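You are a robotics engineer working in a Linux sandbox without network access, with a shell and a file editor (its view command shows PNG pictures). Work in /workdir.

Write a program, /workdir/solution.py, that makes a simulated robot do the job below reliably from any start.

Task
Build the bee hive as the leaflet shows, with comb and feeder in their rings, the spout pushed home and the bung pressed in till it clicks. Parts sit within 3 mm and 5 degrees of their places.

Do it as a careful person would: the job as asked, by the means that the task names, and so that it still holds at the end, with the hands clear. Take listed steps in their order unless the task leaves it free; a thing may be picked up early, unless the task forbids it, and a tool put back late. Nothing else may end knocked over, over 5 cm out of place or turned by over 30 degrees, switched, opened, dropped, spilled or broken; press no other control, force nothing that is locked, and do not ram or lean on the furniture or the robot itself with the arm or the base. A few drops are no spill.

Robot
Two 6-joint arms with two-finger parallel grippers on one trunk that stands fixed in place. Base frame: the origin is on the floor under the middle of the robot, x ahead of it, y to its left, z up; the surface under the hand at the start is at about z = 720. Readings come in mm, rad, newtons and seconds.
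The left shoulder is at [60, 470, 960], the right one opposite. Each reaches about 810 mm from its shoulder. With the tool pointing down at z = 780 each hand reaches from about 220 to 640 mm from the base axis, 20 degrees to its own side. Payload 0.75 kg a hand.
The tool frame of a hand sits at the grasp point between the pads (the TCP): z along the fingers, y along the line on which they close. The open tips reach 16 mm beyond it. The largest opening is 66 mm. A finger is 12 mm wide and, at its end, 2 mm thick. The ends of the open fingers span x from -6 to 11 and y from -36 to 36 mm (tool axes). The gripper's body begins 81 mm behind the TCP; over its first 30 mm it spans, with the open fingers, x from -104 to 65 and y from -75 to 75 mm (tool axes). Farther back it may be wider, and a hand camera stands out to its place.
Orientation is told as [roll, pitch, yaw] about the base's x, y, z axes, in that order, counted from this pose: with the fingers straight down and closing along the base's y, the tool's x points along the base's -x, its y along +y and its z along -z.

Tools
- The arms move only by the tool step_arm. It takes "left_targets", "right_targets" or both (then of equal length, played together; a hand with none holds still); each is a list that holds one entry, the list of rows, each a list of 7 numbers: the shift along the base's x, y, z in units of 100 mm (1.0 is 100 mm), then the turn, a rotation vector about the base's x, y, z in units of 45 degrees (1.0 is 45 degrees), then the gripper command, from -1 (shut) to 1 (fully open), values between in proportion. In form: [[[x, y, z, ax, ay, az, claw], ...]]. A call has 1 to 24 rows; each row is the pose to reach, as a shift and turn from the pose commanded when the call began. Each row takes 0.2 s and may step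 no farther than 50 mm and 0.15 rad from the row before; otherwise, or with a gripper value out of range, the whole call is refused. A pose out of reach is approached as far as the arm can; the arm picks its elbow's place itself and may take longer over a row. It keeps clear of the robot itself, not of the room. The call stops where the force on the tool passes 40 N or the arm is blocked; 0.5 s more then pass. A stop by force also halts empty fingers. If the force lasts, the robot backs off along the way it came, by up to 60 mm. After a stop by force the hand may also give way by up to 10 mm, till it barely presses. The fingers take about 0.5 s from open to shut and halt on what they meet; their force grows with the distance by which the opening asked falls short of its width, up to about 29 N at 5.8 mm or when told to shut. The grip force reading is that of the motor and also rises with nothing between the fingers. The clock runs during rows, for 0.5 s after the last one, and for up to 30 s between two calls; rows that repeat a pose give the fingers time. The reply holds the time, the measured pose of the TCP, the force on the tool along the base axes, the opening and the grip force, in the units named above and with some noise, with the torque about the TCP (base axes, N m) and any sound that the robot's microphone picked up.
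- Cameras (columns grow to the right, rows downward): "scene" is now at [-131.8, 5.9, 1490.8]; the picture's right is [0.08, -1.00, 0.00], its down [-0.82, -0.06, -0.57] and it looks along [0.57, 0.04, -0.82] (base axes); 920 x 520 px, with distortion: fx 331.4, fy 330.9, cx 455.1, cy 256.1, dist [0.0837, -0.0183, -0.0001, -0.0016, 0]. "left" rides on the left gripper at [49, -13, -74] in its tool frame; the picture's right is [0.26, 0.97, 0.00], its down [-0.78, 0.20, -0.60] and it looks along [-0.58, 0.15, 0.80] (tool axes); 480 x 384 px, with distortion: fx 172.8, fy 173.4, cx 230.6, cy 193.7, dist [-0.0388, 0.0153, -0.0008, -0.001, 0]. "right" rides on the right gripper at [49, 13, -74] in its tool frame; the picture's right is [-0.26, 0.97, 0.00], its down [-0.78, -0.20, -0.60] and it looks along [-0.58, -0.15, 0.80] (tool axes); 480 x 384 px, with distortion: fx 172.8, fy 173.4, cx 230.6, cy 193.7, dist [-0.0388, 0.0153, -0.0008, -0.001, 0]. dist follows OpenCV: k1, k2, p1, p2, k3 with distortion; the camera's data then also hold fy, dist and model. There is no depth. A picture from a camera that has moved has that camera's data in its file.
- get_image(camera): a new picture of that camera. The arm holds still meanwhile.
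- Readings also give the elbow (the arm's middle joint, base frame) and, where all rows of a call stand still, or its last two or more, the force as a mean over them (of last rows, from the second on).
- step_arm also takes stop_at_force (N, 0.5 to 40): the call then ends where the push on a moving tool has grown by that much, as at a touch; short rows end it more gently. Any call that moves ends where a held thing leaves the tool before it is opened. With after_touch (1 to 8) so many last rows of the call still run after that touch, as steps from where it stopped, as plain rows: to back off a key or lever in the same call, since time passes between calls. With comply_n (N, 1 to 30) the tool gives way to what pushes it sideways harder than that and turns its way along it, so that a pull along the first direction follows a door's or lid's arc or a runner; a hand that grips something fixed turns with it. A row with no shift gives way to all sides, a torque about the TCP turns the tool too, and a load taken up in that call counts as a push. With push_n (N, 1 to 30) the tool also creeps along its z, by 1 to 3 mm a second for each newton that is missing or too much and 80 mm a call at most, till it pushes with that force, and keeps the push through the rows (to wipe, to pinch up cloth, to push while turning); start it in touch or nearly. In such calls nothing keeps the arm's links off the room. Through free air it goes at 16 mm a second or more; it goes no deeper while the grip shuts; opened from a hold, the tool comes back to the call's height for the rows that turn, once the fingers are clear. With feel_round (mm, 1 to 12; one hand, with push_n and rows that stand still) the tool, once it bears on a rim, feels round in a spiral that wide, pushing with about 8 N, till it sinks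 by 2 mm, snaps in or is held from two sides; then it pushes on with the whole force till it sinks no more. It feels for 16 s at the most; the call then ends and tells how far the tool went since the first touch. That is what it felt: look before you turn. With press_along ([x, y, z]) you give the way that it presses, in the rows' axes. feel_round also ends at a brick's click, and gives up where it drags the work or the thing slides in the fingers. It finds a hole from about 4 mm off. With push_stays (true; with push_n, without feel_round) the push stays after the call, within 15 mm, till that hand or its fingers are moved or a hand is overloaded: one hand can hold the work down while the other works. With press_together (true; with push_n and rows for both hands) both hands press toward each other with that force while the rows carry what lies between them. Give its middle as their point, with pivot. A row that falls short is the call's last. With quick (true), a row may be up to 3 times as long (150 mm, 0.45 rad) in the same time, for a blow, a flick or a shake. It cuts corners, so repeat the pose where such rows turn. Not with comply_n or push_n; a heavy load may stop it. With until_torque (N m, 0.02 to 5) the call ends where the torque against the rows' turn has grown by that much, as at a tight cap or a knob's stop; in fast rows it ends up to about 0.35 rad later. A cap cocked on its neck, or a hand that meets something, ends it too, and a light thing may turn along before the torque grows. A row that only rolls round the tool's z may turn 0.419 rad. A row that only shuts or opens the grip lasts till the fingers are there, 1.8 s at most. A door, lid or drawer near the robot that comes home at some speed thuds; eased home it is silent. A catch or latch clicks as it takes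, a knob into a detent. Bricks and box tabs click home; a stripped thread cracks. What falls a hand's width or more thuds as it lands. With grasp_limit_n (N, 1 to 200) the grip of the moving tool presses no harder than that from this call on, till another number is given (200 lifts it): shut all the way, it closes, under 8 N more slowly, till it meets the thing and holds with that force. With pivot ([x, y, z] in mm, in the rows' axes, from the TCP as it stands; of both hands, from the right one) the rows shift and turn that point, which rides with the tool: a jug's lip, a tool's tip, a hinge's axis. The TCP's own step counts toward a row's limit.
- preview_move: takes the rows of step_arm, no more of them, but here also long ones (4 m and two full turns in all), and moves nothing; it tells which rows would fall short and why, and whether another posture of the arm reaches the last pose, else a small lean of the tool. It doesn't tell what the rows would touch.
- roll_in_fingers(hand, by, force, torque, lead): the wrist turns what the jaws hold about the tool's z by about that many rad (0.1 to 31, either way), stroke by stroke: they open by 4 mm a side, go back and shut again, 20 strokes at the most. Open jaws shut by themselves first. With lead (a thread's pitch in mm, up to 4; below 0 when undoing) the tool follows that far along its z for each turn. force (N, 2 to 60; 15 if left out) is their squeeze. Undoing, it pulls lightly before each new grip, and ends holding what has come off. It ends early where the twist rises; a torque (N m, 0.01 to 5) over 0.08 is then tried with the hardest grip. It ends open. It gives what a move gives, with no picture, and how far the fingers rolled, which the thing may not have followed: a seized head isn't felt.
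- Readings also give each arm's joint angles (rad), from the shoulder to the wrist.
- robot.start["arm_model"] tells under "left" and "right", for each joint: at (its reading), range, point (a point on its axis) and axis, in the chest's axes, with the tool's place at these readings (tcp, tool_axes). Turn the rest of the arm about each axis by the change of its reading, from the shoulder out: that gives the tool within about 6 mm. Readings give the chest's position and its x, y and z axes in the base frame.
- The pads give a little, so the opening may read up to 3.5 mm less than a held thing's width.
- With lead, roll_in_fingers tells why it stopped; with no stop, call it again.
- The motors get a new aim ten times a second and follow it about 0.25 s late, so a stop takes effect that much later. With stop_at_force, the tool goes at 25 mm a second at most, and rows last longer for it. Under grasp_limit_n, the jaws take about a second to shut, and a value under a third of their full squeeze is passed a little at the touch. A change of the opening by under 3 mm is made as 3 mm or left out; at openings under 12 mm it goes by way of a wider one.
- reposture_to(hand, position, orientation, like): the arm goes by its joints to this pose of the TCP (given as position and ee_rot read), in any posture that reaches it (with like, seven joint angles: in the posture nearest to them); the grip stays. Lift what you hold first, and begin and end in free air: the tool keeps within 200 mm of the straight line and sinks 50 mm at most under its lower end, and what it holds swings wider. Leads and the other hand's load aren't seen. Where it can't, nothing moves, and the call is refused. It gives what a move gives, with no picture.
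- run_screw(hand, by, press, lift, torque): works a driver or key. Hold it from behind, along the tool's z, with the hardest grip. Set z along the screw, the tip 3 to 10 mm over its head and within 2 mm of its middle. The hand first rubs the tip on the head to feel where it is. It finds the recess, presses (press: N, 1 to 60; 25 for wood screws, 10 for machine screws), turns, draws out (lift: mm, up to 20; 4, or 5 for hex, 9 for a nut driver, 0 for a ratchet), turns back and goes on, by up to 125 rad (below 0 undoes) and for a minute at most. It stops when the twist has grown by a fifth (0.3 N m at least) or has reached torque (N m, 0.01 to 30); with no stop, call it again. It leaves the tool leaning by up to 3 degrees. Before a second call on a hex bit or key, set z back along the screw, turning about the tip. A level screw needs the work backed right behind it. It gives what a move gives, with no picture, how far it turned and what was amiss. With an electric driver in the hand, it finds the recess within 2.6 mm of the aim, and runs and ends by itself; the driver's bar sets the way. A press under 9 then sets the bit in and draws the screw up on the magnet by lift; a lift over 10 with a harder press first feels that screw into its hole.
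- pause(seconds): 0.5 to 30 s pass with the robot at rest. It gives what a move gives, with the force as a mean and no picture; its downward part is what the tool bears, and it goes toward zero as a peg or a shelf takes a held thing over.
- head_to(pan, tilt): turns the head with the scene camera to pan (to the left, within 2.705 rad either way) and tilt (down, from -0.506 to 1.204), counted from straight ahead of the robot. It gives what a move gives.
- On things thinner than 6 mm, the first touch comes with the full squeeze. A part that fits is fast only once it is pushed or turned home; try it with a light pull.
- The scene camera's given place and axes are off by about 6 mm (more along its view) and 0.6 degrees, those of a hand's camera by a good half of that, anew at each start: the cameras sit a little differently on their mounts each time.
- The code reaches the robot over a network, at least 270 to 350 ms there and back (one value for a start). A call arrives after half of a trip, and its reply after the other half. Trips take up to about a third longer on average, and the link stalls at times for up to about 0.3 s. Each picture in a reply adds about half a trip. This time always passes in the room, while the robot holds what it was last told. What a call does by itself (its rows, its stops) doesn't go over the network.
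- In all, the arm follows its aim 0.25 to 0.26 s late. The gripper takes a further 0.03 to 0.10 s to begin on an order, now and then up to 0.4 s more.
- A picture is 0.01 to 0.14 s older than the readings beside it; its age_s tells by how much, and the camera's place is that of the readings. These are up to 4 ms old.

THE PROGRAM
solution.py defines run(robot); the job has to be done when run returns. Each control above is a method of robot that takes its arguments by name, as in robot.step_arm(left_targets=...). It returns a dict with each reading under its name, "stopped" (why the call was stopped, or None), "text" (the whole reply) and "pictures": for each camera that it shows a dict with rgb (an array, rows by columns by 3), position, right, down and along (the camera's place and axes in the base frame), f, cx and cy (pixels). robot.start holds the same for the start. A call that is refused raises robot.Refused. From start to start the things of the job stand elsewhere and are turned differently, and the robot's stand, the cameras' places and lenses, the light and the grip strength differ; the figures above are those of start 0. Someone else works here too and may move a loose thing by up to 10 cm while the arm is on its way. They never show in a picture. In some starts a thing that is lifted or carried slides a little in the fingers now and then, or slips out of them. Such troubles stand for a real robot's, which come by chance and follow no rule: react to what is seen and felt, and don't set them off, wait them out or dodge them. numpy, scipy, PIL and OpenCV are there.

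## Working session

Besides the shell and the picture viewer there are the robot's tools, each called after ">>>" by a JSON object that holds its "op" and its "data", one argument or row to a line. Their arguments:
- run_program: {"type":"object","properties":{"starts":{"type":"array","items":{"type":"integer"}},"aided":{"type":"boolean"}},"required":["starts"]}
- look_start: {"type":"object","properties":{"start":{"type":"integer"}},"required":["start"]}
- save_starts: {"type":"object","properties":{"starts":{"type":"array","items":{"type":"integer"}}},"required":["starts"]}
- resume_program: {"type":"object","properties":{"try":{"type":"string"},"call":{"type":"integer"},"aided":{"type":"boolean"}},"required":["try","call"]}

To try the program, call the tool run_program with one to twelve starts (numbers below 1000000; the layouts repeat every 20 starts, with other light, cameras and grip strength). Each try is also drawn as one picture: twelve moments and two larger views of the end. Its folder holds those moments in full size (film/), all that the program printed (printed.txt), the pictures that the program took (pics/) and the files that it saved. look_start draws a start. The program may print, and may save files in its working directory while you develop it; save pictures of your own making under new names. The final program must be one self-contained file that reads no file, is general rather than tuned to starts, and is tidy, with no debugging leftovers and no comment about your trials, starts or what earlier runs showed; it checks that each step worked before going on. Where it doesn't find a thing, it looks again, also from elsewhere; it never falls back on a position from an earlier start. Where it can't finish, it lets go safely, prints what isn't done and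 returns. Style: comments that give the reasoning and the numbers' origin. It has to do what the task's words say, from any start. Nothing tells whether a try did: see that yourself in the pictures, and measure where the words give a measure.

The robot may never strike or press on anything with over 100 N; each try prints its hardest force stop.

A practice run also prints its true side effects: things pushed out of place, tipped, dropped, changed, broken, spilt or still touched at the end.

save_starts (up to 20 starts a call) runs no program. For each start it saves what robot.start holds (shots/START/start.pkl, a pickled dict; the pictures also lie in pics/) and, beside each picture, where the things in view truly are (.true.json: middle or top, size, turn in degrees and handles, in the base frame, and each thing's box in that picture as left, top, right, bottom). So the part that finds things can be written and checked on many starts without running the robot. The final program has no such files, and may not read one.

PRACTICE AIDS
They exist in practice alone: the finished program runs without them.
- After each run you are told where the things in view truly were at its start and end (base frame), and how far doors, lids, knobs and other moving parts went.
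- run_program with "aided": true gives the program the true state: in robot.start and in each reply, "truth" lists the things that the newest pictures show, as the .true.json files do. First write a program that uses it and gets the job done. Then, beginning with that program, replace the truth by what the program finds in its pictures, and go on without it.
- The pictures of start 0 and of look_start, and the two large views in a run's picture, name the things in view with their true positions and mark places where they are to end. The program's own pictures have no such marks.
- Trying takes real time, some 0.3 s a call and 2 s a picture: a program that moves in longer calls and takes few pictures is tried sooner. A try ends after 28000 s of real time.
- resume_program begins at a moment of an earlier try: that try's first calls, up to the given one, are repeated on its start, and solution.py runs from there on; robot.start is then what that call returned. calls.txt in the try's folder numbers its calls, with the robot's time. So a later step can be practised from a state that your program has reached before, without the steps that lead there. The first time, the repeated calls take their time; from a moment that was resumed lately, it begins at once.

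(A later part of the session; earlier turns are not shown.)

```bash
cd /workdir; cat src/e_world.py
```

```text
# ---------------------------------------------------------------- the estimate

# The joints read wrong by an offset that stays, chiefly in the wrist (the 2 to 6
# degrees of the robot's data), and by a wobble that changes with posture and load.
OFFSET = np.array([1.2, 0.5, 0.5, 3.0, 2.5, 3.0]) * DEG
WOBBLE = np.array([0.03, 0.04, 0.04, 0.07, 0.07, 0.07]) * DEG
GOOD_SCORE = 0.3        # edges times colour; chance matches stay below 0.25
GOOD_FIT = 0.36         # share of edges met; chance fits on wood grain stay below 0.3


class World:
    """A Kalman filter over a tree of frames: tools, cameras and parts.

    Each frame but the tools has a parent (None is the base), a pose in it, and
    six states for a twist of that pose. A held part hangs on its tool, a built
    one on the floor, so a picture of any of them tells about all that it rides on.
    """

    def __init__(self):
        blocks = [f'{side} {kind}' for side in SIDES for kind in ('offset', 'wobble', 'camera')]
        blocks += ['scene camera', *SHAPES]
        self.slot = {name: slice(6 * i, 6 * i + 6) for i, name in enumerate(blocks)}
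        self.P = np.zeros((6 * len(blocks),) * 2)
        self.parent, self.local, self.errors = {}, {}, {}
        self.q, self.opening = {}, {}
        for side in SIDES:
            for kind, sigma in (('offset', OFFSET), ('wobble', WOBBLE)):
                self.errors[f'{side} {kind}'] = np.zeros(6)
                self.loosen(f'{side} {kind}', np.diag(sigma ** 2))

    def parts(self):
        return [name for name in SHAPES if name in self.local]

    def error(self, side):
        return self.errors[f'{side} offset'] + self.errors[f'{side} wobble']

    def joints(self, side):
        return self.q[side] + self.error(side)

    def read(self, side, q):
        """Takes new joint readings. The wobble is renewed over some 0.3 rad of travel."""
        keep = np.exp(-np.abs(q - self.q.get(side, q)).max() / 0.3)
        self.q[side], name = q, f'{side} wobble'
        self.errors[name] *= keep
        self.P[self.slot[name]] *= keep
        self.P[:, self.slot[name]] *= keep
        self.loosen(name, (1 - keep ** 2) * np.diag(WOBBLE ** 2))

    def locate(self, name):
        """A frame's pose, and its twist about the base's origin by each state."""
        if name is None or name in SIDES:
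            T, J = np.eye(4), np.zeros((6, len(self.P)))
            if name:
                T = forward(name, self.joints(name))
                for kind in ('offset', 'wobble'):
                    J[:, self.slot[f'{name} {kind}']] = jacobian(name, self.joints(name))
            return T, J
        T, J = self.locate(self.parent[name])
        T = T @ self.local[name]
        J[:, self.slot[name]] += adjoint(T)
        return T, J

    def pose(self, name):
        return self.locate(name)[0]

    def relative(self, a, b):
        """The pose of b in a, and the twist of b in its own frame by each state."""
        (A, JA), (B, JB) = self.locate(a), self.locate(b)
        return inv(A) @ B, adjoint(inv(B)) @ (JB - JA)

    def doubt(self, a, b):
        J = self.relative(a, b)[1]
        return J @ self.P @ J.T

    def loosen(self, name, covariance):
        self.P[self.slot[name], self.slot[name]] += covariance

    def put(self, name, parent, T, covariance):
        """Forgets what was known of a frame and starts it anew."""
        self.parent[name], self.local[name] = parent, T
        self.P[self.slot[name]] = self.P[:, self.slot[name]] = 0
        self.loosen(name, covariance)

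    def forget(self, name):
        self.local.pop(name, None)
        self.parent.pop(name, None)

    def attach(self, name, parent, covariance):
        """Hangs a part on another frame, where it is now."""
        A = np.eye(len(self.P))
        self.local[name], A[self.slot[name]] = self.relative(parent, name)
        self.parent[name], self.P = parent, A @ self.P @ A.T
        self.loosen(name, covariance)

    def reframe(self, name, T):
        """Moves a part's frame by T within the part, which looks the same that way."""
        A = np.eye(len(self.P))
        A[self.slot[name], self.slot[name]] = adjoint(inv(T))
        self.local[name], self.P = self.local[name] @ T, A @ self.P @ A.T

    def pinch(self, name, side, G):
        """Hangs a part on a hand that has shut on it, aiming at the grasp G.

        The flat pads centre the part and square it up. How it lies in their plane stays open.
        """
        self.attach(name, side, spread((0.5, 3, 0.5), (3, 1, 3), G @ PAD))
        fixed = [1, 3, 5]

        def measure():
            T, J = self.relative(name, side)
            return twist(inv(T) @ G)[fixed], J[fixed]

        self.update(measure, spread(0.5, (1.2, 0, 0.7))[fixed][:, fixed])

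    def slip(self, name, amount):
        """Allows that a part has slid by so many mm: between the pads, or on what it lies on."""
        if self.parent[name] in SIDES:
            slide = spread((1, 0.15, 1), (0.5, 1.2, 0.2), inv(self.local[name]) @ PAD)
        else:
            slide = spread((1, 1, 0), (0, 0, 0.5), inv(self.rest(name)))
        self.loosen(name, amount ** 2 * slide)

    def update(self, measure, R, gate=np.inf):
        """Takes in measure() = (residual, its Jacobian), unless it is too unlikely."""
        total = np.zeros(len(self.P))
        for _ in range(3):
            residual, H = measure()
            innovation = residual + H @ total
            weight = np.linalg.inv(H @ self.P @ H.T + R)
            if not total.any() and innovation @ weight @ innovation > gate:
                return False
            K = self.P @ H.T @ weight
            step = K @ innovation - total
            total += step
            for name in self.errors:
                self.errors[name] += step[self.slot[name]]
            for name in self.local:
                self.local[name] = self.local[name] @ nudge(step[self.slot[name]])
        A = np.eye(len(self.P)) - K @ H
        self.P = A @ self.P @ A.T + K @ R @ K.T
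        return True

    def rest(self, name):
        """The way of resting that a part's pose is nearest to."""
        upright = self.pose(name)[2, 2]
        return min(SHAPES[name].rests, key=lambda rest: abs(rest[2, 2] - upright))

    def footprint(self, name):
        return self.pose(name) @ inv(self.rest(name))

    def area(self):
        """Corners of the table's top as far as the leaflet. The boards lie about its middle."""
        if not all(board in self.local for board in BOARDS):
            return np.array([270.0, -680]), np.array([720.0, 680])
        middle = np.mean([self.pose(board)[:2, 3] for board in BOARDS], 0)
        return middle - (205, 540), middle + (215, 540)

    def ground(self, name, T):
        """The height of the table or board under a part at T, None if it may hang over an edge."""
        if name in BOARDS:
            return TABLE_Z
        points = apply(T, np.vstack([SHAPES[name].centre, SHAPES[name].skin]))
        for board in set(BOARDS) & set(self.local):
            inside = (150, 155) - np.abs(apply(inv(self.pose(board)), points)[:, :2])
            if inside[0].min() > 10:
                return TABLE_Z + BOARD_H
            if inside.min(1).max() > -5:
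                return None
        return TABLE_Z

    def aloft(self, name):
        """Whether a part is on something higher than a board."""
        return self.footprint(name)[2, 3] > TABLE_Z + 2 * BOARD_H + 2

    def stand(self, name):
        """Takes in that a loose part stands level on the table or on a board, if it can be so."""
        if SHAPES[name].round and lying(self.pose(name)):
            self.reframe(name, turn(Z, heading(self.pose(name)[2, :3])))
        if self.aloft(name):
            return
        height, sigma = self.ground(name, self.pose(name)), np.array([0.2, 0.15 * DEG, 0.15 * DEG])
        if height is None:
            height, sigma = TABLE_Z + BOARD_H / 2, np.array([3, 4 * DEG, 4 * DEG])
        elif self.rest(name) is not SHAPES[name].rests[0]:      # a tapered part lies at a slant
            sigma = np.array([1, 6 * DEG, 6 * DEG])

        def measure():
            F, J = self.footprint(name), self.locate(name)[1]
            rise = np.r_[Z, np.cross(F[:3, 3], Z)] @ J
            return np.r_[height - F[2, 3], np.cross(F[:3, 2], Z)[:2]], np.vstack([rise, J[3:5]])

        self.update(measure, np.diag(sigma ** 2), gate=30)

    def groups(self, leave_out=()):
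        """Groups for Solids of all parts and arms but the named ones."""
        groups = [(self.pose(name), SHAPES[name].solids)
                  for name in self.parts() if name not in leave_out]
        for side in SIDES:
            if side not in leave_out:
                groups += arm_solids(side, self.joints(side), self.opening[side])
        return groups

    def sight(self, picture, name):
        view = inv(self.pose(f'{picture.camera} camera'))
        # A board lies under the other parts, and a misplaced one would hide their feet.
        groups = self.groups((name, *BOARDS))
        blockers = Solids([(view @ T, rows) for T, rows in groups])
        return Sight(picture, SHAPES.get(name, FINGERTIPS), blockers)

    def track(self, picture, name, untwin=False):
        """Fits a part near its expected pose and takes that in; tells whether it could.

        Given a hand's name it fits the open fingertips, which places that hand's camera.
        """
        camera, sight = f'{picture.camera} camera', self.sight(picture, name)
        shape = sight.shape
        T, doubt = self.relative(camera, name)[0], self.doubt(camera, name)
        centre = apply(T, shape.centre)
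        about = adjoint(shift(*-shape.centre))
        sigma = np.sqrt((about @ doubt @ about.T).diagonal())
        reach = 3 * sigma[:3].max() * picture.K[0, 0] / norm(centre)
        starts = [T] + (sight.hunt(T, doubt + spread(0.1, 0.1), int(min(reach, 45))) if reach > 3 else [])

        def merit(fit):
            x = twist(inv(T) @ fit[0])
            surprise = x @ np.linalg.solve(doubt + spread(0.5, 0.5), x)
            return fit[3] * min(1, 3 * sight.edges(fit[0])[1]) - 0.002 * surprise

        T, information, pull, met = max((sight.fit(U, 4 * doubt + spread(0.5, 0.5)) for U in starts), key=merit)
        rows, share = sight.edges(T)
        if len(rows) < 15 or (share < 0.2 and reach > 12):
            return False
        if met < GOOD_FIT + max(0, 4 / len(rows) - 0.06) and sight.match(T, 0)[0] < GOOD_SCORE:
            return False
        if untwin:
            T, information, pull = self.untwin(sight, name, T, information, pull)
        R = np.linalg.inv(information + np.linalg.inv(spread(200, 200)))
        pull = R @ pull

        def measure():
            expected, J = self.relative(camera, name)
            return twist(inv(expected) @ T) + pull, J

        # However many edges there are, blur and shading shift them all by a part of
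        # a pixel. That much doubt stays across the view, and in proportion along it.
        bias = (0.15 if picture.camera in SIDES else 0.4) * norm(centre) / picture.K[0, 0]
        # The shape's own errors add to it, and in a partial view no errors cancel.
        bias = np.hypot(bias, shape.blur) / min(1, 2 * share)
        depth = np.r_[T[:3, :3].T @ centre, 0 * Z] * bias / shape.radius
        R += np.outer(depth, depth) + spread(bias, (1 + shape.round) * bias / shape.radius / DEG,
                                             shift(*rows[:, :3].mean(0)))
        if name in SIDES:       # the fingertips' own outline is known no better than this
            R += spread(0.4, 0.3)
        return self.update(measure, R, gate=35)

    def follow(self, picture, names, slider, amounts):
        """Tracks parts that ride on the slider. While none fits, it allows for ever more of a slide."""
        P = self.P.copy()
        for amount in amounts:
            self.slip(slider, amount)
            if any([self.track(picture, name) for name in names]):
                return True
        self.P = P
        return False

    def untwin(self, sight, name, T, information, pull):
        """Turns a part round if its pegs or its entrance show better that way."""
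        shape = SHAPES[name]
        twins = [shift(*shape.centre) @ turn(Z, angle) @ shift(*-shape.centre) for angle in shape.twins]
        support, twin = max(((sight.support(T @ twin), twin) for twin in twins),
                            key=first, default=(-np.inf, None))
        if support < sight.support(T) + 2:
            return T, information, pull
        self.reframe(name, twin)
        return sight.fit(T @ twin, spread(3, 3), (2, 1.5))[:3]

    def scan(self, picture, name, rest, height, circles, under=()):
        """Looks for a part resting so at this height, within the circles (middle, radius).

        Gives pairs of a score and a pose, the best first. Only the parts under it may overlap it.
        """
        shape, sight = SHAPES[name], self.sight(picture, name)
        camera = self.pose(f'{picture.camera} camera')
        view, middle = inv(camera), apply(rest, shape.centre)
        taken = [(inv(self.pose(other)), SHAPES[other]) for other in self.parts()
                 if other not in (name, *under) and (other in BOARDS) == (name in BOARDS)]
        low, high = self.area()
        yaws = range(0, 360, 20) if lying(rest) else shape.yaws

        def placed(spot, yaw):
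            return shift(*spot[:2], height) @ turn(Z, yaw) @ shift(*-middle[:2], 0) @ rest

        def within(spot, margin=0):
            return all(norm(spot[:2] - point[:2]) < radius + margin for point, radius in circles)

        def attempt(spot, yaw, reach):
            score, T = sight.match(view @ placed(spot, yaw), reach)
            ray = camera[:3, :3] @ apply(T, shape.centre)
            spot = camera[:3, 3] + ray * (height + middle[2] - camera[2, 3]) / ray[2]
            gaps = [norm(np.maximum(np.abs(apply(into, spot) - other.centre) - other.half, 0))
                    for into, other in taken]
            free = min(gaps, default=np.inf) > 0.5 * shape.radius
            return score * (free and within(spot) and (low < spot[:2]).all() and (spot[:2] < high).all()), spot, yaw

        # Within a tile of a ninth of the camera's height the perspective hardly
        # changes, so there the part's picture can simply be shifted about.
        tile = max(20, (camera[2, 3] - height) / 9)
        found = []
        for spot in grid(*map(np.arange, low, high + tile / 2, (tile, tile)), [height + middle[2]]):
            seen = apply(view, spot)
            if not within(spot, tile) or not picture.within(picture.pixels(seen)) or seen[2] < 0.5 * norm(seen):
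                continue
            reach = int(min(0.65 * tile * picture.K[0, 0] / seen[2], 30))
            if sight.evidence(view @ placed(spot, yaws[0]), reach)[1].max() > 0.25:
                found.append(max((attempt(spot, yaw, reach) for yaw in yaws), key=first))
        found.sort(key=first, reverse=True)
        steps = (-5, -2.5, 0, 2.5, 5) if len(yaws) > 1 else (0,)
        results = []
        for _, spot, yaw in found[:8]:
            _, spot, yaw = max((attempt(spot, yaw + step, 4) for step in steps), key=first)
            score, spot, yaw = max((attempt(spot, yaw + twin, 1) for twin in (0, *shape.twins)), key=first)
            results.append((score, placed(spot, yaw)))
        return sorted(results, key=first, reverse=True)

    def search(self, picture, name, circles=(), fallen=False):
        """Like scan(), on the table. A fallen part may rest in any way, and on other parts."""
        rests, places = SHAPES[name].rests, [(TABLE_Z + (name not in BOARDS) * BOARD_H / 2, circles)]
        hive = [part for part in self.parts() if part == 'floor' or self.parent[part] not in (None, *SIDES)]
        for other in set(self.parts()) - {name}:
            point = self.pose(other)[:3, 3]
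            places += [(point[2] + level, [*circles, (point, 80)], hive if other in hive else [other])
                       for level in SHAPES[other].levels]
        if not fallen:
            return self.scan(picture, name, rests[0], *places[0])
        others, finds = Solids(self.groups((name, *BOARDS))), []
        for rest, place in itertools.product(rests, places):
            finds += [(score, T) for score, T in self.scan(picture, name, rest, *place)
                      if others.distance(apply(T, SHAPES[name].skin)).min() > -6][:2]
        return sorted(finds, key=first, reverse=True)
```

```bash
cd /workdir; cat src/f_rig.py
```

```text
# ---------------------------------------------------------------- moving

STIFFNESS = np.array([120, 190, 190, 90, 90, 60]) * 1e3     # N mm per rad of lag
# N, from the parts' volumes; the small ones are too light to matter.
WEIGHT = {'blue frame': 3.3, 'green frame': 2.8, 'first yellow frame': 2.6,
          'second yellow frame': 2.6, 'lid': 2.2, 'comb': 0.4}
ROOM = 15.0     # mm kept between a travelling hand and everything else
PARK = {side: shift(280, SHOULDER[side][1], 1080) @ DOWN for side in SIDES}


def other_side(side):
    return SIDES[side == 'left']


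def strain(q):
    """How awkward a posture is; inf near a joint's stop, the stretched arm or wrist."""
    if q is None or q[2] < 0.62 or q[4] < 0.25:
        return np.inf
    margin = np.minimum(q - JOINT_RANGE[0], JOINT_RANGE[1] - q).min()
    if margin < 0.06:
        return np.inf
    return (2 * max(0, 0.95 - q[2]) + max(0, 0.6 - q[4]) + max(0, q[4] - 1.8)
            + 10 * max(0, 0.16 - margin) + 0.15 * q[3] ** 2 + 0.04 * q[5] ** 2)


def raised(side, T, rise):
    """The pose lifted, and drawn in as far as keeps the wrist within 585 mm."""
    T = shift(0, 0, rise) @ T
    wrist = T[:3, 3] - T[:3, 2] * WRIST_TO_TCP - SHOULDER[side]
    excess = norm(wrist[:2]) - np.sqrt(max(585 ** 2 - wrist[2] ** 2, 0))
    return shift(*-unit(wrist[:2]) * np.clip(excess, 0, rise), 0) @ T


def distance_apart(A, B):
    """mm between two poses, a rad counting as the 300 mm of a row's limits."""
    x = twist(inv(A) @ B)
    return max(norm(x[:3]), 300 * norm(x[3:]))


def straight(side, A, B, step):
    """Postures along the straight line from A (left out) to B; None if one is out of reach."""
    n = int(np.ceil(distance_apart(A, B) / step + 1e-6))
    path = [inverse(side, between(A, B, k / n)) for k in range(1, n + 1)]
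    return None if any(q is None for q in path) else path


def sweep(side, qa, qb, step):
    """Postures from qa (left out) to qb, evenly in the joints, at most step apart."""
    poses = [forward(side, q) for q in np.linspace(qa, qb, 7)]
    longest = 6.2 * max(map(distance_apart, poses, poses[1:]))
    n = int(np.ceil(max(longest, 250 * np.abs(qb - qa).max()) / step + 1e-6))
    return list(np.linspace(qa, qb, n + 1)[1:])


def stroked(side, q, point, stroke):
    """The posture with the wrist turned so that a point of the tool makes a level stroke.

    The wrist has little play, unlike the big joints. A stroke is (x, y, turn about z),
    the turn counted by its way at a frame's pegs, some 50 mm from the middle.
    """
    J = jacobian(side, q, apply(forward(side, q), point))[[0, 1, 5], 3:] * [[1], [1], [50]]
    return q + np.r_[0, 0, 0, np.linalg.pinv(J, 0.05) @ stroke]


def spiral(reach):
    """Strokes that wind outward in two rounds and back in a third, with a slight twisting."""
    k = np.arange(1, 25)
    size = reach * np.interp(k, (0, 15, 19, 24), (0.25, 1, 1, 0))
    return size[:, None] * np.c_[np.cos(k * np.pi / 4), np.sin(k * np.pi / 4), 0.3 * np.sin(1.9 * k)]


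class Rig:
    """The robot together with the estimate. Poses and postures here are true ones."""

    def __init__(self, robot):
        self.robot, self.world = robot, World()
        self.asked = dict.fromkeys(SIDES, FULL_OPENING)
        self.aim, self.trim, self.mount, self.clicked = {}, {}, {}, False
        self.take(robot.start)
        self.take_aim()
        for side in SIDES:
            told = Picture(side, robot.start['pictures'][side]).told
            self.mount[side] = inv(forward(side, self.world.q[side])) @ told
            self.world.put(f'{side} camera', side, self.mount[side], spread(3, 0.3))

    def take_aim(self):
        """At the start and after a stop, the robot commands what keeps the arms where they are.

        aim is the commanded posture, trim the part of the lag that slack() misses.
        """
        for side, q in self.world.q.items():
            self.aim[side], self.trim[side] = q + self.slack(side, q)[0], np.zeros(6)

    def take(self, reply):
        """Takes in a reply. Its tool poses are finer than its joint angles."""
        self.reply = reply
        self.clicked |= any(sound in str(reply.get('heard')) for sound in ('snap', 'click'))
        for side in SIDES:
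            roll, pitch, yaw = reply[f'{side}_ee_rot']
            T = pose(rot(Z * yaw) @ rot(Y * pitch) @ rot(X * roll), reply[f'{side}_position'])
            q, coarse = inverse(side, T @ DOWN), np.delete(reply[f'{side}_joint angles'], 2)
            self.world.read(side, coarse if q is None or np.abs(q - coarse).max() > 0.03 else q)
            self.world.opening[side] = reply[f'{side}_opening']

    def picture(self, camera):
        picture = Picture(camera, self.robot.get_image(camera=camera)['pictures'][camera])
        picture.prepare()
        if camera in SIDES:     # the arm may have crept since its last reading
            q = inverse(camera, picture.told @ inv(self.mount[camera]))
            if q is not None and np.abs(q - self.world.q[camera]).max() < 0.05:
                self.world.read(camera, q)
        return picture

    def held(self, side):
        return next((name for name, parent in self.world.parent.items()
                     if parent == side and name in SHAPES), None)

    # -- clearance

    def obstacles(self, side, leave_out=(), more=()):
        """All that this hand and its load must keep off."""
        (_, right), (back, left) = self.world.area()
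        room = [box(-500, 1500, -1500, 1500, 0, TABLE_Z),
                box(-500, 190, -1500, 1500, 0, 840),                # the robot's platform
                box(back + 10, 1500, -1500, 1500, 0, 1000),         # the leaflet
                box(250, 1500, right - 35, -1500, 0, 900),          # the next table, with a mill's crank
                box(250, 1500, right - 130, -1500, 0, 1400),        # the mill
                box(250, 1500, left + 250, 1500, 0, 1100)]          # the counter
        room += [post(*shoulder[:2], 110, 0, 1010) for shoulder in SHOULDER.values()]
        groups = self.world.groups((side, self.held(side), *leave_out))
        return Solids(groups + [(np.eye(4), room)] + list(more))

    def clearance(self, side, path, obstacles, opening=None, load=None):
        """The least room along a path; load holds further points in the tool's frame."""
        points, extra = hand_points(self.world.opening[side] if opening is None else opening)
        least = np.inf
        for q in path:
            joints, _, T = links(side, q)
            forearm = np.linspace(joints[2], joints[3], 7)
            least = min(least, (obstacles.distance(apply(T, points)) - extra).min(),
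                        obstacles.distance(forearm, 120).min() - 45)
            if load is not None:
                least = min(least, obstacles.distance(apply(T, load)).min())
            if least < 0:
                break
        return least

    def load(self, side):
        name = self.held(side)
        return apply(self.world.local[name], SHAPES[name].skin) if name else None

    # -- commands

    def slack(self, side, q):
        """Sag and play of the joints, in rad.

        At rest the command minus the reading is the sag plus or minus the play, by
        the way the joint last moved. Both grow with the weight that a joint bears.
        """
        points, _, T = links(side, q)
        out = (norm(points[3, :2] - SHOULDER[side][:2]) / 550) ** 2
        sag = np.array([0, -5 - 15 * out, -12 - 4 * out, 0, 3, 0]) * 1e-3
        play = np.array([5.5, 4 + 11 * out, 7, 2.3, 1.5, 3.3]) * 1e-3
        name = self.held(side)
        if name in WEIGHT:
            centre = apply(T @ self.world.local[name], SHAPES[name].centre)
            bend = WEIGHT[name] * jacobian(side, q, centre)[2] / STIFFNESS
            return sag + bend, play + 0.3 * np.abs(bend)
        return sag, play

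    def command(self, side, commands, hold=0, **options):
        """Plays commanded postures as rows. A stop or a slip ends it with a Setback."""
        rows = []
        for q in commands:
            rows += sweep(side, rows[-1] if rows else self.aim[side], q, 44)
        rows += rows[-1:] * hold
        claw = 2 * self.asked[side] / FULL_OPENING - 1
        while rows:
            chunk, rows, A = rows[:24], rows[24:], forward(side, self.aim[side])
            poses = [forward(side, q) for q in chunk]
            targets = [np.r_[(T[:3, 3] - A[:3, 3]) / 100,
                             rotvec(T[:3, :3] @ A[:3, :3].T) / (45 * DEG), claw].tolist() for T in poses]
            openings = dict(self.world.opening)
            self.take(self.robot.step_arm(**{f'{side}_targets': [targets]}, **options))
            self.aim[side] = chunk[-1]
            if self.reply['stopped']:
                self.take_aim()
                raise Setback(f'the {side} arm {self.reply["stopped"]}')
            for hand in SIDES:
                if self.held(hand) and self.world.opening[hand] < openings[hand] - 3.5:
                    raise Setback(f'the {self.held(hand)} slips from the fingers')

    def drive(self, side, path, free=True, hold=0):
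        """Follows postures, one a row, each joint's command leading by its sag and play.

        Where nothing can hold the hand back (free), the lag that remains mends the trim.
        Rows count from the robot's own command, so a lag after long moves also mends the aim.
        """
        start = q = self.world.q[side]
        sag, play = self.slack(side, q)
        way = np.clip((self.aim[side] - q - sag - self.trim[side]) / play, -1, 1)
        commands = []
        for target in path - self.world.error(side):
            moves = np.abs(target - q) > 4e-4
            way = np.where(moves, np.sign(target - q), way)
            if not commands:    # all joints take up their play first, to set off together
                commands.append(q + sag + self.trim[side] + way * play)
            self.trim[side] *= np.exp(-np.abs(target - q).max())
            q = np.where(moves, target, q)
            sag, play = self.slack(side, q)
            commands.append(q + sag + self.trim[side] + way * play)
        self.command(side, commands, hold)
        if distance_apart(forward(side, q), forward(side, self.world.q[side])) > 25:
            raise Setback(f'the {side} arm is held back')
        if free:
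            lag = (q - self.world.q[side]) * (q != start)
            self.trim[side] += 0.4 * lag
            self.aim[side] = self.aim[side] - 0.2 * lag * (len(path) > 6)

    def press(self, side, T, force, way=-Z, reach=0):
        """Presses with the tips, by leading the joints till their springs give that force.

        Under load the hand drifts aside, so 2 N a mm steer it back in line with the pose T.
        Strokes of the wrist then free what has wedged.
        """
        q, tips = self.world.q[side], 16 * Z
        drift = apply(self.world.pose(side), tips) - apply(T, tips)
        load = force * way - np.clip(2 * (drift - (drift @ way) * way), -5, 5)
        lead = load @ jacobian(side, q, apply(forward(side, q), tips))[:3] / STIFFNESS
        sag, play = self.slack(side, q)
        command = q + sag + lead + np.clip(lead, -play, play)
        rocking = [stroked(side, command, tips, stroke) for stroke in spiral(reach)[12:] if reach]
        self.command(side, [*np.linspace(self.aim[side], command, 4)[1:], *rocking], hold=3)

    def grip(self, side, opening, force=200):
        self.asked[side] = opening
        self.command(side, [self.aim[side]], hold=2, grasp_limit_n=force)

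    def slide(self, side, T, step=12, free=True):
        """Moves the tool straight to T, by step mm a row."""
        path = straight(side, self.world.pose(side), T, step)
        if path is None or np.abs(np.diff([self.world.joints(side)] + path, axis=0)).max() > 1:
            raise Setback(f'the {side} arm cannot go straight there')
        self.drive(side, path, free, hold=1)

    def lift(self, side, rise):
        self.slide(side, raised(side, self.world.pose(side), rise))

    def settle(self, side, T, point, tolerance=(0.7, 0.7, 2), axes=np.eye(3)):
        """Brings a point that rides on the tool to where it is with the tool at T.

        The tolerances hold along the given axes. Every move of the three big joints
        ends about a millimetre at random, so as few of them as possible take part,
        and the wrist does the rest at the price of a slight tilt.
        """
        scale = np.r_[tolerance, [0.6 * DEG] * 3]
        turned = np.kron(np.eye(2), axes.T) / scale[:, None]
        aim = apply(T @ inv(self.world.pose(side)), point)
        on_tool = apply(inv(T), aim)
        for _ in range(3):
            now, q = self.world.pose(side), self.world.joints(side)
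            error = turned @ np.r_[aim - apply(now, on_tool), rotvec(T[:3, :3] @ now[:3, :3].T)]
            if np.abs(error).max() < 1:
                return True
            J = turned @ jacobian(side, q, apply(now, on_tool))
            options = []
            for big in itertools.product((False, True), repeat=3):
                used = np.array(big + (True,) * 3)
                step = np.zeros(6)
                step[used] = np.linalg.lstsq(J[:, used], error, rcond=None)[0]
                options.append((norm(error - J @ step) ** 2 + 1.0 * sum(big), step))
            self.drive(side, [q + min(options, key=first)[1]], hold=1)
        return False

    def wiggle(self, side, poses, point, strokes):
        """Makes for the poses while the wrist strokes a point, one stroke to each pose."""
        on_tool, path = apply(inv(self.world.pose(side)), point), [inverse(side, T) for T in poses]
        if any(q is None for q in path):
            raise Setback(f'the {side} arm cannot go there')
        self.drive(side, [stroked(side, q, on_tool, stroke) for q, stroke in zip(path, strokes)], False, 1)

    def travel(self, side, goal, opening=None):
        """Goes to a posture by the lowest way that keeps clear: up, across and down."""
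        if goal is None:
            raise NoWay(f'the {side} arm does not reach so far')
        if opening is not None:
            self.asked[side] = opening
        start, load, obstacles = self.world.joints(side), self.load(side), self.obstacles(side)
        span = self.world.opening[side] if self.held(side) else self.asked[side]
        A, B = forward(side, start), forward(side, goal)
        step = 30 if self.held(side) else 42
        ends = [self.clearance(side, [q], obstacles, span, load) for q in (start, goal)]
        if ends[1] < 2:
            raise NoWay(f'no room for the {side} hand there')
        park = inverse(side, PARK[side])
        for vias, level in itertools.product(([], [park]), (0, 30, 60, 100, 150, 210, 280)):
            rises = [max(0, min(A[2, 3], B[2, 3]) + level - T[2, 3]) for T in (A, B)]
            up, down = (straight(side, T, raised(side, T, rise), step) if rise else []
                        for T, rise in zip((A, B), rises))
            if up is None or down is None:
                continue
            up, down = [start] + up, down[::-1] + [goal]
            if max(np.abs(np.diff(leg, axis=0)).max(initial=0) for leg in (up, down)) > 0.6:
                continue
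            stops = [up[-1], *vias, down[0]]
            across = [q for a, b in zip(stops, stops[1:]) for q in sweep(side, a, b, step)]
            if (self.clearance(side, across, obstacles, span, load) >= min(ROOM, max(ends) - 2, level + min(ends) - 2)
                    and all(self.clearance(side, leg, obstacles, span, load) >= min(ROOM, end - 2)
                            for leg, end in zip((up, down), ends))):
                return self.drive(side, up[1:] + across + down[1:], hold=1)
        raise NoWay(f'no clear way for the {side} arm')

    def park(self, side):
        """Takes an arm to its waiting place, after the other one if that bars the way."""
        if distance_apart(self.world.pose(side), PARK[side]) > 60:
            try:
                self.travel(side, inverse(side, PARK[side]))
            except NoWay:
                for hand in (other_side(side), side):
                    self.travel(hand, inverse(hand, PARK[hand]))

    def viewpoint(self, side, target, distances, azimuths, elevations, cost, more=(), room=25):
        """A free posture whose camera has the target in sight, clear of the fingers.

        The azimuths are those of the camera as seen from the target. cost(q, azimuth)
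        adds the caller's wishes; more holds groups that will stand in the way.
        """
        mount = self.world.local[f'{side} camera']
        look = mount[:3, :3] @ unit(np.array([0, -0.4, 1]))     # the picture's upper half
        options = []
        for (i, distance), azimuth, (k, elevation) in itertools.product(
                enumerate(distances), azimuths, enumerate(elevations)):
            out = (turn(Z, azimuth) @ turn(Y, -elevation))[:3, 0]
            eye = target + distance * out
            for roll in range(0, 360, 20):
                R = rot(out * roll * DEG) @ aligning(look, -out)
                q = inverse(side, pose(R, eye - R @ mount[:3, 3]))
                if strain(q) < np.inf:
                    options.append((strain(q) + cost(q, azimuth) + 0.4 * (i + k), q, eye))
        obstacles, between_us = self.obstacles(side, more=more), self.obstacles(side)
        for _, q, eye in sorted(options, key=first):
            if (not between_us.hide((target + 0.35 * (eye - target))[None], eye)[0]
                    and self.clearance(side, [q], obstacles, FULL_OPENING) >= room):
                return q
        return None
```

```bash
cd /workdir; sed -n 1,480p src/g_job.py
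```

```text
# ---------------------------------------------------------------- the job

# On what and where each part belongs, in the leaflet's order. The frames are 60,
# 45, 40 and 40 high, and a honey frame's bottom is 5 thick. Every part goes in
# along its own -z.
SEATS = {
    'comb': ('floor', shift(0, 0, FLOOR_H)),
    'blue frame': ('floor', shift(0, 0, FLOOR_H)),
    'spout': ('blue frame', shift(0, SPOUT_SHANK - HALF, HOLE_Z) @ turn(X, 90) @ turn(Z, 90)),
    'green frame': ('blue frame', shift(0, 0, 60)),
    'first yellow frame': ('green frame', shift(0, 0, 45)),
    'second yellow frame': ('first yellow frame', shift(0, 0, 40)),
    'feeder': ('second yellow frame', shift(0, 0, 5)),
    'lid': ('second yellow frame', shift(0, 0, 40)),
    'bung': ('lid', shift(0, 0, LID_H - BUNG_SHANK)),
}
# How far before its seat a part first meets the ring, the pegs or the hole.
GUIDE = dict.fromkeys(SEATS, PEG_H) | {'comb': 5, 'feeder': 4, 'spout': SPOUT_SHANK, 'bung': BUNG_SHANK}
# From how far before its seat it is brought straight in, clear of the comb and the walls.
BEFORE = {name: GUIDE[name] + 19 for name in SEATS} | {'blue frame': 45, 'feeder': 55}
LEANS = range(-50, 51, 10)
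AROUND = range(0, 360, 20)
ATTEMPTS = 6
Plan = collections.namedtuple('Plan', 'cost side grasp goal')
FOUND = 0.2     # the least search score that is worth a closer look


def grasp(point, azimuth, lean):
    """The tool's pose with its pads at this point.

    It leans about the line on which the fingers close, so the pads stay upright.
    """
    return shift(*point) @ turn(Z, azimuth) @ turn(Y, lean) @ DOWN @ inv(PAD)


def tiptoe(point, azimuth, lean):
    """Like grasp(), with the fingertips' lowest spot at the point."""
    corner = FINGER[-1, 1] * np.clip(lean / 20, -1, 1)
    return shift(0, 0, FINGER[-1, 1] * abs(np.sin(lean * DEG)) - corner * np.sin(lean * DEG)) @ \
        grasp(point, azimuth, lean) @ shift(corner, 0, -8)


def grasps(name):
    """The ways to hold a part, in its own frame, and its width between the pads."""
    if name == 'lid':       # by a batten, the tips 2.5 mm over the plate
        return [grasp((0, y, LID_H + 10.5), azimuth, lean)
                for y in (-49.3, 49.3) for azimuth in (0, 180) for lean in LEANS], 18
    if name == 'floor':     # across its ring, only to drag it
        return [tiptoe((0, 0, FLOOR_H), azimuth, lean) for azimuth in AROUND for lean in LEANS[1:-1]], 62
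    if SHAPES[name].round:
        # The pads' heights keep the tips off the rings and the lid, or off the ground when it is upturned.
        z, upturned, width = {'comb': (17.5, 12, 48), 'feeder': (19, 12, 33),
                              'bung': (21.5, 15, 27.6), 'spout': (37, 27, 22)}[name]
        ways = [grasp((0, 0, z), azimuth, lean) for azimuth in AROUND for lean in LEANS]
        if name == 'spout':     # from behind by its rear half, leaving the shank free
            ways = [grasp((1, 0, z), azimuth, sign * lean)
                    for azimuth, sign in ((0, 1), (180, -1)) for lean in range(40, 81, 10)]
        return ways + [grasp((0, 0, upturned), azimuth, lean)
                       for azimuth in AROUND for lean in (-140, -130, 130, 140)], width
    # By a wall; a peg fits between the pads. Leaning far, the hand moves off the next wall.
    z = SHAPES[name].edges[:, 2].max() - PEG_H - 17
    return [turn(Z, wall) @ shift(0, -PEG_X, z) @ turn(Z, azimuth)
            @ grasp((-0.5 * (lean - np.clip(lean, -30, 30)), 0, 0), 0, lean)
            for wall in (0, 90, 180, 270) for azimuth in (0, 180) for lean in LEANS], HALF - INNER


def from_above(T):
    """Whether the tool leans by 53 degrees at most, with its pads side by side."""
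    return T[2, 2] < -0.6 and abs(T[2, 1]) < 0.5


def alike(name, T):
    """The poses in which a part is as well placed as in T."""
    if name in ('blue frame', 'floor'):
        return [T]
    return [T @ turn(Z, angle) for angle in (AROUND if SHAPES[name].round else (0, 180))]


def nearest(name, T, goal):
    """The goal turned about its axis as near to the pose T as serves equally well."""
    if SHAPES[name].round:
        return goal @ turn(Z, heading((inv(goal) @ T)[:3, 0]))
    return max(alike(name, goal), key=lambda G: G[:3, 0] @ T[:3, 0])


def miss(name, T, goal):
    """The offset along the goal's axes and the degrees by which a part misses it."""
    D = inv(nearest(name, T, goal)) @ T
    return (inv(goal) @ T)[:3, 3], norm(rotvec(D[:3, :3])) / DEG


class Job(Rig):

    def __init__(self, robot):
        super().__init__(robot)
        self.built = []
        self.inspected = set()      # loose parts seen from near by since they last moved
        self.source = {}            # where each part was last picked up; only these may have toppled
        self.fallen = set()         # those that may have, and were not made sure of since
        self.chocks = None          # the spout's pose in its chocks
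        self.views = 0

    # -- finding the parts

    def loose(self):
        return [name for name in self.world.parts() if name not in BOARDS and not self.world.parent[name]]

    def lay_out(self, name, T, camera=None):
        """Starts a loose part anew at T. If a camera showed it there, it shares that camera's error."""
        world = self.world
        world.put(name, camera, inv(world.pose(camera)) @ T, spread(5, 4))
        ray = np.r_[unit(inv(world.local[name])[:3, 3]), 0 * Z]
        world.attach(name, None, np.outer(ray, ray) * 50 ** 2 * bool(camera and not world.aloft(name)))
        world.slip(name, 6)
        world.stand(name)
        self.inspected.discard(name)

    def mistrust(self, name):
        """Allows that a part has been knocked about. If it is round, it may have toppled."""
        self.world.loosen(name, spread(5, 3))
        if SHAPES[name].round and name in self.source:
            self.fallen.add(name)

    def overview(self):
        """Parks the arms and brings the layout up to date from the scene camera."""
        world = self.world
        for side in SIDES:
            self.park(side)
        picture = self.picture('scene')
        if 'scene camera' not in world.local:
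            world.put('scene camera', None, picture.told, spread(6, 0.6))
        new = []
        for name in SHAPES:
            if world.parent.get(name) or (name == 'floor' and self.built) or name in self.fallen:
                continue
            score = 0
            if name in world.local:
                sight, T = world.sight(picture, name), world.relative('scene camera', name)[0]
                score = sight.match(T, 2)[0]
                if score > 2 * FOUND or sight.edges(T)[1] < 0.6 or name in BOARDS or world.aloft(name):
                    continue
            found = world.search(picture, name)
            if found and found[0][0] > max(FOUND, 1.5 * score):
                self.lay_out(name, found[0][1], 'scene camera')
                new.append(name)
        for name in new:
            world.track(picture, name)

    def look_for(self, picture, name, circles=()):
        """Searches a picture for a loose part and keeps the find that fits best; tells whether one did."""
        world, before, handled = self.world, self.world.__dict__, name in self.source
        poses = [T for score, T in world.search(picture, name, circles, handled)[:4] if score > FOUND]
        if handled and name in ('spout', 'bung') and SEATS[name][0] in self.built:
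            poses.append(world.pose(SEATS[name][0]) @ SEATS[name][1] @ shift(0, 0, GUIDE[name] / 2))
        finds = [(FOUND, before)]
        for T in poses:
            world.__dict__ = copy.deepcopy(before)
            self.lay_out(name, T, f'{picture.camera} camera')
            if world.track(picture, name, True):
                T = world.relative(f'{picture.camera} camera', name)[0]
                finds.append((world.sight(picture, name).match(T, 1)[0], world.__dict__))
        world.__dict__ = max(finds, key=first)[1]
        return world.__dict__ is not before

    def spot(self, picture, name, untwin=False):
        """Finds a loose part in a hand's picture, also if it has been moved."""
        world = self.world
        if name != 'floor' and world.aloft(name):
            self.see_hive(picture, (1, 5))
        return ((name not in self.fallen and world.track(picture, name, untwin))
                or self.look_for(picture, name, [(world.pose(name)[:3, 3], 130)]))

    def inspect(self, name, side):
        """Looks at a part from near by; tells whether it is there.

        The blue frame is seen from its front or back. A fallen part may rest in any
        way, which a chance pattern can mimic, so two views have to agree on it.
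        """
        world, shape, fallen = self.world, SHAPES[name], name in self.fallen
        for count in range(4):
            T = world.pose(name)
            centre, azimuths, elevations = apply(T, shape.centre), range(0, 360, 30), (60, 75, 45)
            if name == 'blue frame':
                azimuths = [heading(T[:3, 0]) + a + b for a in (-90, 90) for b in (-35, 0, 35)]
                elevations = (50, 40)
            # Rolling the wrist from view to view sets its errors apart from the camera's.
            self.views += 1
            roll, twirl = (0, 1.3, -1.3)[self.views % 3], (0.5, -0.5)[self.views % 2]
            last = heading(world.pose(f'{side} camera')[:3, 3] - centre)

            def cost(q, azimuth):
                return (0.4 * abs(q[5] - roll) + 0.5 * abs(q[3] - twirl)
                        + 2 * (fallen and abs(wrap(azimuth - last)) < 50))

            q = self.viewpoint(side, centre, np.array([130, 165, 210]) + shape.radius, azimuths, elevations,
                               cost, room=25 + 3 * np.sqrt(world.doubt(None, side)[:3, :3].trace() / 3))
            if q is None:
                return False
            self.travel(side, q, FULL_OPENING)
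            if not self.spot(self.picture(side), name, untwin=True):
                return False
            D = inv(T) @ world.pose(name)
            change = norm(apply(D, shape.centre) - shape.centre)
            agreed = count and change < 8 and D[2, 2] > 0.94 if fallen else change < 40
            if agreed and (name != 'blue frame' or abs(D[0, 0]) > 0.8):
                self.inspected.add(name)
                self.fallen.discard(name)
                return True
        return False

    def nearer_side(self, name):
        middle = np.mean(self.world.area(), 0)[1]
        return 'left' if self.world.pose(name)[1, 3] > middle else 'right'

    def inspect_anyhow(self, name):
        side = self.nearer_side(name)
        for side in (side, other_side(side)):
            self.park(other_side(side))
            if self.inspect(name, side):
                return True
        return False

    def wide_views(self):
        """Pictures of the whole table: from the head, then from each hand at two places."""
        for side in SIDES:
            self.park(side)
        yield self.picture('scene')
        low, high = self.world.area()
        for side, share in zip(np.repeat(SIDES, 2), (0.85, 0.6, 0.15, 0.4)):
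            self.park(other_side(side))
            target = np.r_[low + (0.5, share) * (high - low), TABLE_Z]
            q = self.viewpoint(side, target, (330, 400), AROUND, (75, 60), lambda *_: 0)
            if q is not None:
                self.travel(side, q, FULL_OPENING)
                yield self.picture(side)

    def make_sure_of(self, name):
        """Sees a part from near by. If it isn't where it seemed, searches the table for it."""
        world = self.world
        if name in self.inspected or (name in world.local and self.inspect_anyhow(name)):
            return
        world.forget(name)
        self.mistrust(name)
        for picture in self.wide_views():
            if self.look_for(picture, name) and self.inspect_anyhow(name):
                return
            world.forget(name)
        raise Setback(f'the {name} is nowhere to be seen')

    def survey(self):
        """Finds all parts. Seeing each from near by also calibrates the arms."""
        if not all(board in self.world.local for board in BOARDS):
            raise Setback('the two boards are not to be seen')
        for side in SIDES:
            for name in self.loose():
                if name == 'floor' or (self.nearer_side(name) == side and name not in self.inspected):
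                    self.inspect(name, side)
            self.park(side)
        for name in ('floor', *SEATS):
            self.make_sure_of(name)
        self.chocks = self.world.pose('spout')

    def see_hive(self, picture, slides=(0,)):
        """Fits the hive's top parts that show well; tells whether any did."""
        world = self.world
        names = [name for name in ['floor'] + self.built if not SHAPES[name].round][::-1][:3]
        shown = [name for name in names if len(world.sight(picture, name).edges(
            world.relative(f'{picture.camera} camera', name)[0])[0]) > 20]
        return world.follow(picture, shown, 'floor', slides)

    def find_hive(self, side):
        """Measures the hive anew with a hand that has a clear view. A touch may have shoved it."""
        if not self.see_hive(self.picture(side), (1, 5, 15, 30)):
            raise Setback('the hive is not where it was')

    def see(self, side, name):
        """Fits the hive and a part on it or on its way there; tells whether the part showed."""
        picture = self.picture(side)
        self.see_hive(picture)
        return self.world.follow(picture, [name], name, (0, 4, 8))

    # -- taking hold

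    def plan(self, name, ways, goals=(), before=0 * Z, ignore=(), here=None, sides=SIDES):
        """The hand and grasp that serve best where the part is, at one of the goals and before it, or None."""
        here, (choices, width) = self.world.pose(name) if here is None else here, ways
        options = []
        for side, (index, G) in itertools.product(sides, enumerate(choices)):
            if not from_above(here @ G):
                continue
            take = [inverse(side, here @ G @ shift(0, 0, -back)) for back in (0, 25, 55)]
            cost = max(map(strain, take)) + 1.5 * (1 + (here @ G)[2, 2])
            for goal in goals or [here]:
                if cost < np.inf and from_above(goal @ G):
                    give = [inverse(side, T @ G) for T in (goal, shift(*before) @ goal)]
                    options.append((cost + max(map(strain, give)), side, index, take, give, goal))
        obstacles = {side: self.obstacles(side, [name, *ignore, *sides]) for side in sides}
        itself = Solids([(here, SHAPES[name].solids)])
        good, room_here, opening = [], {}, min(width + 20, FULL_OPENING) if width else 0
        for cost, side, index, take, give, goal in sorted(options, key=first):
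            if cost == np.inf or (good and cost > min(good, key=first).cost):
                break
            if (side, index) not in room_here:
                room_here[side, index] = min(self.clearance(side, take, obstacles[side], opening),
                                             self.clearance(side, take[:1], itself, opening) + 4)
            room = room_here[side, index]
            if room > 2.5:
                room = min(room, self.clearance(side, give, obstacles[side], min(width + 12, opening)))
            if room > 2.5:
                good.append(Plan(cost + 0.1 * max(0, 9 - room), side, choices[index], goal))
        return min(good, key=first, default=None)

    def access(self, name, ways, **options):
        """The hand and grasp for working on a part where it is."""
        plan = self.plan(name, ways, **options)
        if not plan:
            raise Setback(f'no way to get at the {name}')
        return plan.side, plan.grasp

    def reach(self, side, name, G, opening, near=24, tolerance=1.5):
        """Brings the hand to so near before the grasp G, looking at the part last thing."""
        world = self.world
        self.park(other_side(side))
        self.travel(side, inverse(side, world.pose(name) @ G @ shift(0, 0, -55)), opening)
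        planned, seen = world.pose(name) @ G, True
        if world.parent[name]:
            self.find_hive(side)
        else:
            world.slip(name, 1)
            seen = self.spot(self.picture(side), name)
        T = world.pose(name) @ G
        if not seen or distance_apart(T, planned) > 25:
            raise Setback(f'the {name} is not where it was')
        self.slide(side, T @ shift(0, 0, -near))
        self.settle(side, T @ shift(0, 0, -near), world.pose(side)[:3, 3], (tolerance, tolerance, 2.5))
        return T

    def shut(self, side, name, width, force=200):
        self.source[name] = self.world.pose(name)
        self.grip(side, 0, force)
        if not width - 5 < self.world.opening[side] < width + 3:
            self.mistrust(name)
            raise Setback(f'the fingers missed the {name}')

    def pick(self, side, name, G):
        world, width = self.world, grasps(name)[1]
        T = self.reach(side, name, G, min(width + 20, FULL_OPENING))
        self.slide(side, T, 8)
        self.settle(side, T, world.pose(side)[:3, 3], (1.2, 1.2, 1.5))
        self.shut(side, name, width)
        world.pinch(name, side, G)
        self.lift(side, 25)

    def let_go(self, side, name, parent, rise=35):
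        self.grip(side, min(grasps(name)[1] + 12, FULL_OPENING))
        self.world.attach(name, parent, spread(2, 2))
        self.lift(side, rise)

    def tool_for(self, name, goal):
        """The tool's pose that puts the held part at the goal."""
        T = self.world.pose(name)
        if T[:3, 0] @ goal[:3, 0] > 0.97:       # a round part needn't be turned the last bit
            goal = nearest(name, T, goal)
        return goal @ inv(self.world.local[name])

    def set_down(self, side, name, goal):
        world = self.world
        self.travel(side, inverse(side, shift(0, 0, 25) @ self.tool_for(name, goal)))
        world.follow(self.picture(side), [name], name, (2, 4, 8))
        T = self.tool_for(name, goal)
        self.slide(side, shift(0, 0, 8) @ T)
        self.slide(side, shift(0, 0, -1.5) @ T, 4, free=False)
        self.let_go(side, name, None)
        world.loosen(name, spread(2, 2))
        world.stand(name)
        self.inspected.discard(name)

    def free_places(self, name, keep_off=(), rest=0):
        """Places on level ground away from the other parts and these points, first those near the site.

        Each is a list of the poses in which the part can rest there.
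        """
        world, shape, site = self.world, SHAPES[name], self.site()[:3, 3]
        rest, groups = shape.rests[rest], world.groups((name, *BOARDS, *SIDES))
        keep_off = [*keep_off, world.pose('floor')[:3, 3]]
        groups += [(world.pose(board), SHAPES[board].solids[1:]) for board in BOARDS]
        groups += [(shift(*point), [post(0, 0, 115, 0, 40)]) for point in keep_off]
        groups.append((self.chocks, [post(0, 0, 35, 0, 110)]))      # room to grasp the spout from behind
        others, size = Solids(groups), norm(apply(rest, shape.skin)[:, :2]).max()
        low, high = world.area()
        spots = []
        for point in grid(*map(np.arange, low + (45 + size, 130), high - (110, 130), (15, 15)), [0]):
            room = others.distance(point[None] + (TABLE_Z + 24) * Z, 200)[0] - size
            heights = {world.ground(name, shift(*point + 12 * np.array([x, y, 0])) @ rest)
                       for x in (-1, 1) for y in (-1, 1) if room > 8}
            if len(heights) == 1 and None not in heights:
                point[2] = heights.pop()
                spots.append((norm(point - site) - 4 * min(room, 55), shift(*point)))
        chosen = []
        for _, F in sorted(spots, key=first):
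            if all(norm(F[:3, 3] - other[:3, 3]) > 60 for other in chosen):
                chosen.append(F)
                yield [F @ turn(Z, angle) @ rest @ turn(Z, roll)
                       for angle in AROUND[::2] for roll in (AROUND if lying(rest) else [0])]

    def relocate(self, name, places):
        """Moves a part to the handiest of the first few places in reach; tells whether there was one."""
        plans = filter(None, (self.plan(name, grasps(name), goals, 25 * Z) for goals in places if goals))
        plan = min(itertools.islice(plans, 5), key=first, default=None)
        if plan:
            self.pick(plan.side, name, plan.grasp)
            self.set_down(plan.side, name, plan.goal)
        return bool(plan)

    def make_room(self, name, ways):
        """Sets a part's nearest neighbours aside while they leave no way to grasp it."""
        world, here = self.world, self.world.pose(name)[:3, 3]
        others = set(self.loose()) - {name, 'floor', 'spout'}
        for other in sorted(others, key=lambda other: norm(world.pose(other)[:3, 3] - here))[:2]:
            if not self.plan(name, ways) and self.plan(name, ways, ignore=others):
                self.make_sure_of(other)
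                self.relocate(other, self.free_places(other, [here]))

    def make_handy(self, name, goals, before):
        """Plans a part's way to one of the goals.

        While no grasp serves both ends, the part is turned where it stands, or set
        down where one does. Failing that it is stood up, or first laid on its side.
        """
        world, shape, ways = self.world, SHAPES[name], grasps(name)

        def handy(places):
            return ([T for T in poses if self.plan(name, ways, goals, before, here=T)] for poses in places)

        for _ in range(4):
            self.make_room(name, ways)
            plan = self.plan(name, ways, goals, before)
            if plan:
                return plan
            turned = [world.pose(name) @ turn(Z, angle) for angle in (90, 180, 270)]
            stopovers = [] if shape.round or world.aloft(name) else [handy([turned])]
            stopovers += [handy(self.free_places(name))] if world.pose(name)[2, 2] > -0.7 else []
            stopovers += [self.free_places(name, rest=rest) for rest in range(len(shape.rests))[:2]]
            if not any(self.relocate(name, places) for places in stopovers):
                break
            self.make_sure_of(name)
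        raise Setback(f'no way to bring the {name} to its place')

    # -- the floor

    def site(self):
        """Where the floor is to lie: between the boards, near the table's front edge.

        There both arms reach the top of the hive. The entrance faces the left
        shoulder, so that this arm pushes the spout straight away from itself.
        """
        centre = np.mean([self.world.pose(board)[:3, 3] for board in BOARDS], 0) - 80 * X
        return shift(*centre[:2], TABLE_Z) @ turn(Z, heading(SHOULDER['left'] - centre) + 90)

    def clear_site(self):
        """Sets the small parts aside that lie in the floor's way or next to the site."""
        site = self.site()
        way = np.linspace(apply(self.world.pose('floor'), SHAPES['floor'].centre), site[:3, 3], 8)
        keep_off = np.vstack([way, apply(site, -45 * Y)])
        for name in ('feeder', 'bung', 'comb'):
            if norm(keep_off - self.world.pose(name)[:3, 3]).min() < 112 + SHAPES[name].radius:
                self.make_sure_of(name)
                if not self.relocate(name, self.free_places(name, keep_off)):
                    raise Setback(f'no better place for the {name}')

    def plan_drag(self, goal):
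        """The hand, grasp and course that bring the floor nearest to the goal."""
        world, shape = self.world, SHAPES['floor']
        here, middle = world.pose('floor'), shift(*shape.centre)
        A, B = here @ middle, goal @ middle
        way, angle = B[:3, 3] - A[:3, 3], wrap(heading(B[:3, 0]) - heading(A[:3, 0]))
        solids = Solids(world.groups(('floor', *SIDES)))
        skin = np.vstack([box_edges(solid, 12)[:, :3] for solid in shape.solids[-2:]])
        turns = [angle * share for share in (1, 0.75, 0.5, 0.3, 0.15, 0)]
        turns += [-np.sign(angle) * step for step in (90, 60, 30)] if abs(angle) > 120 else []
```

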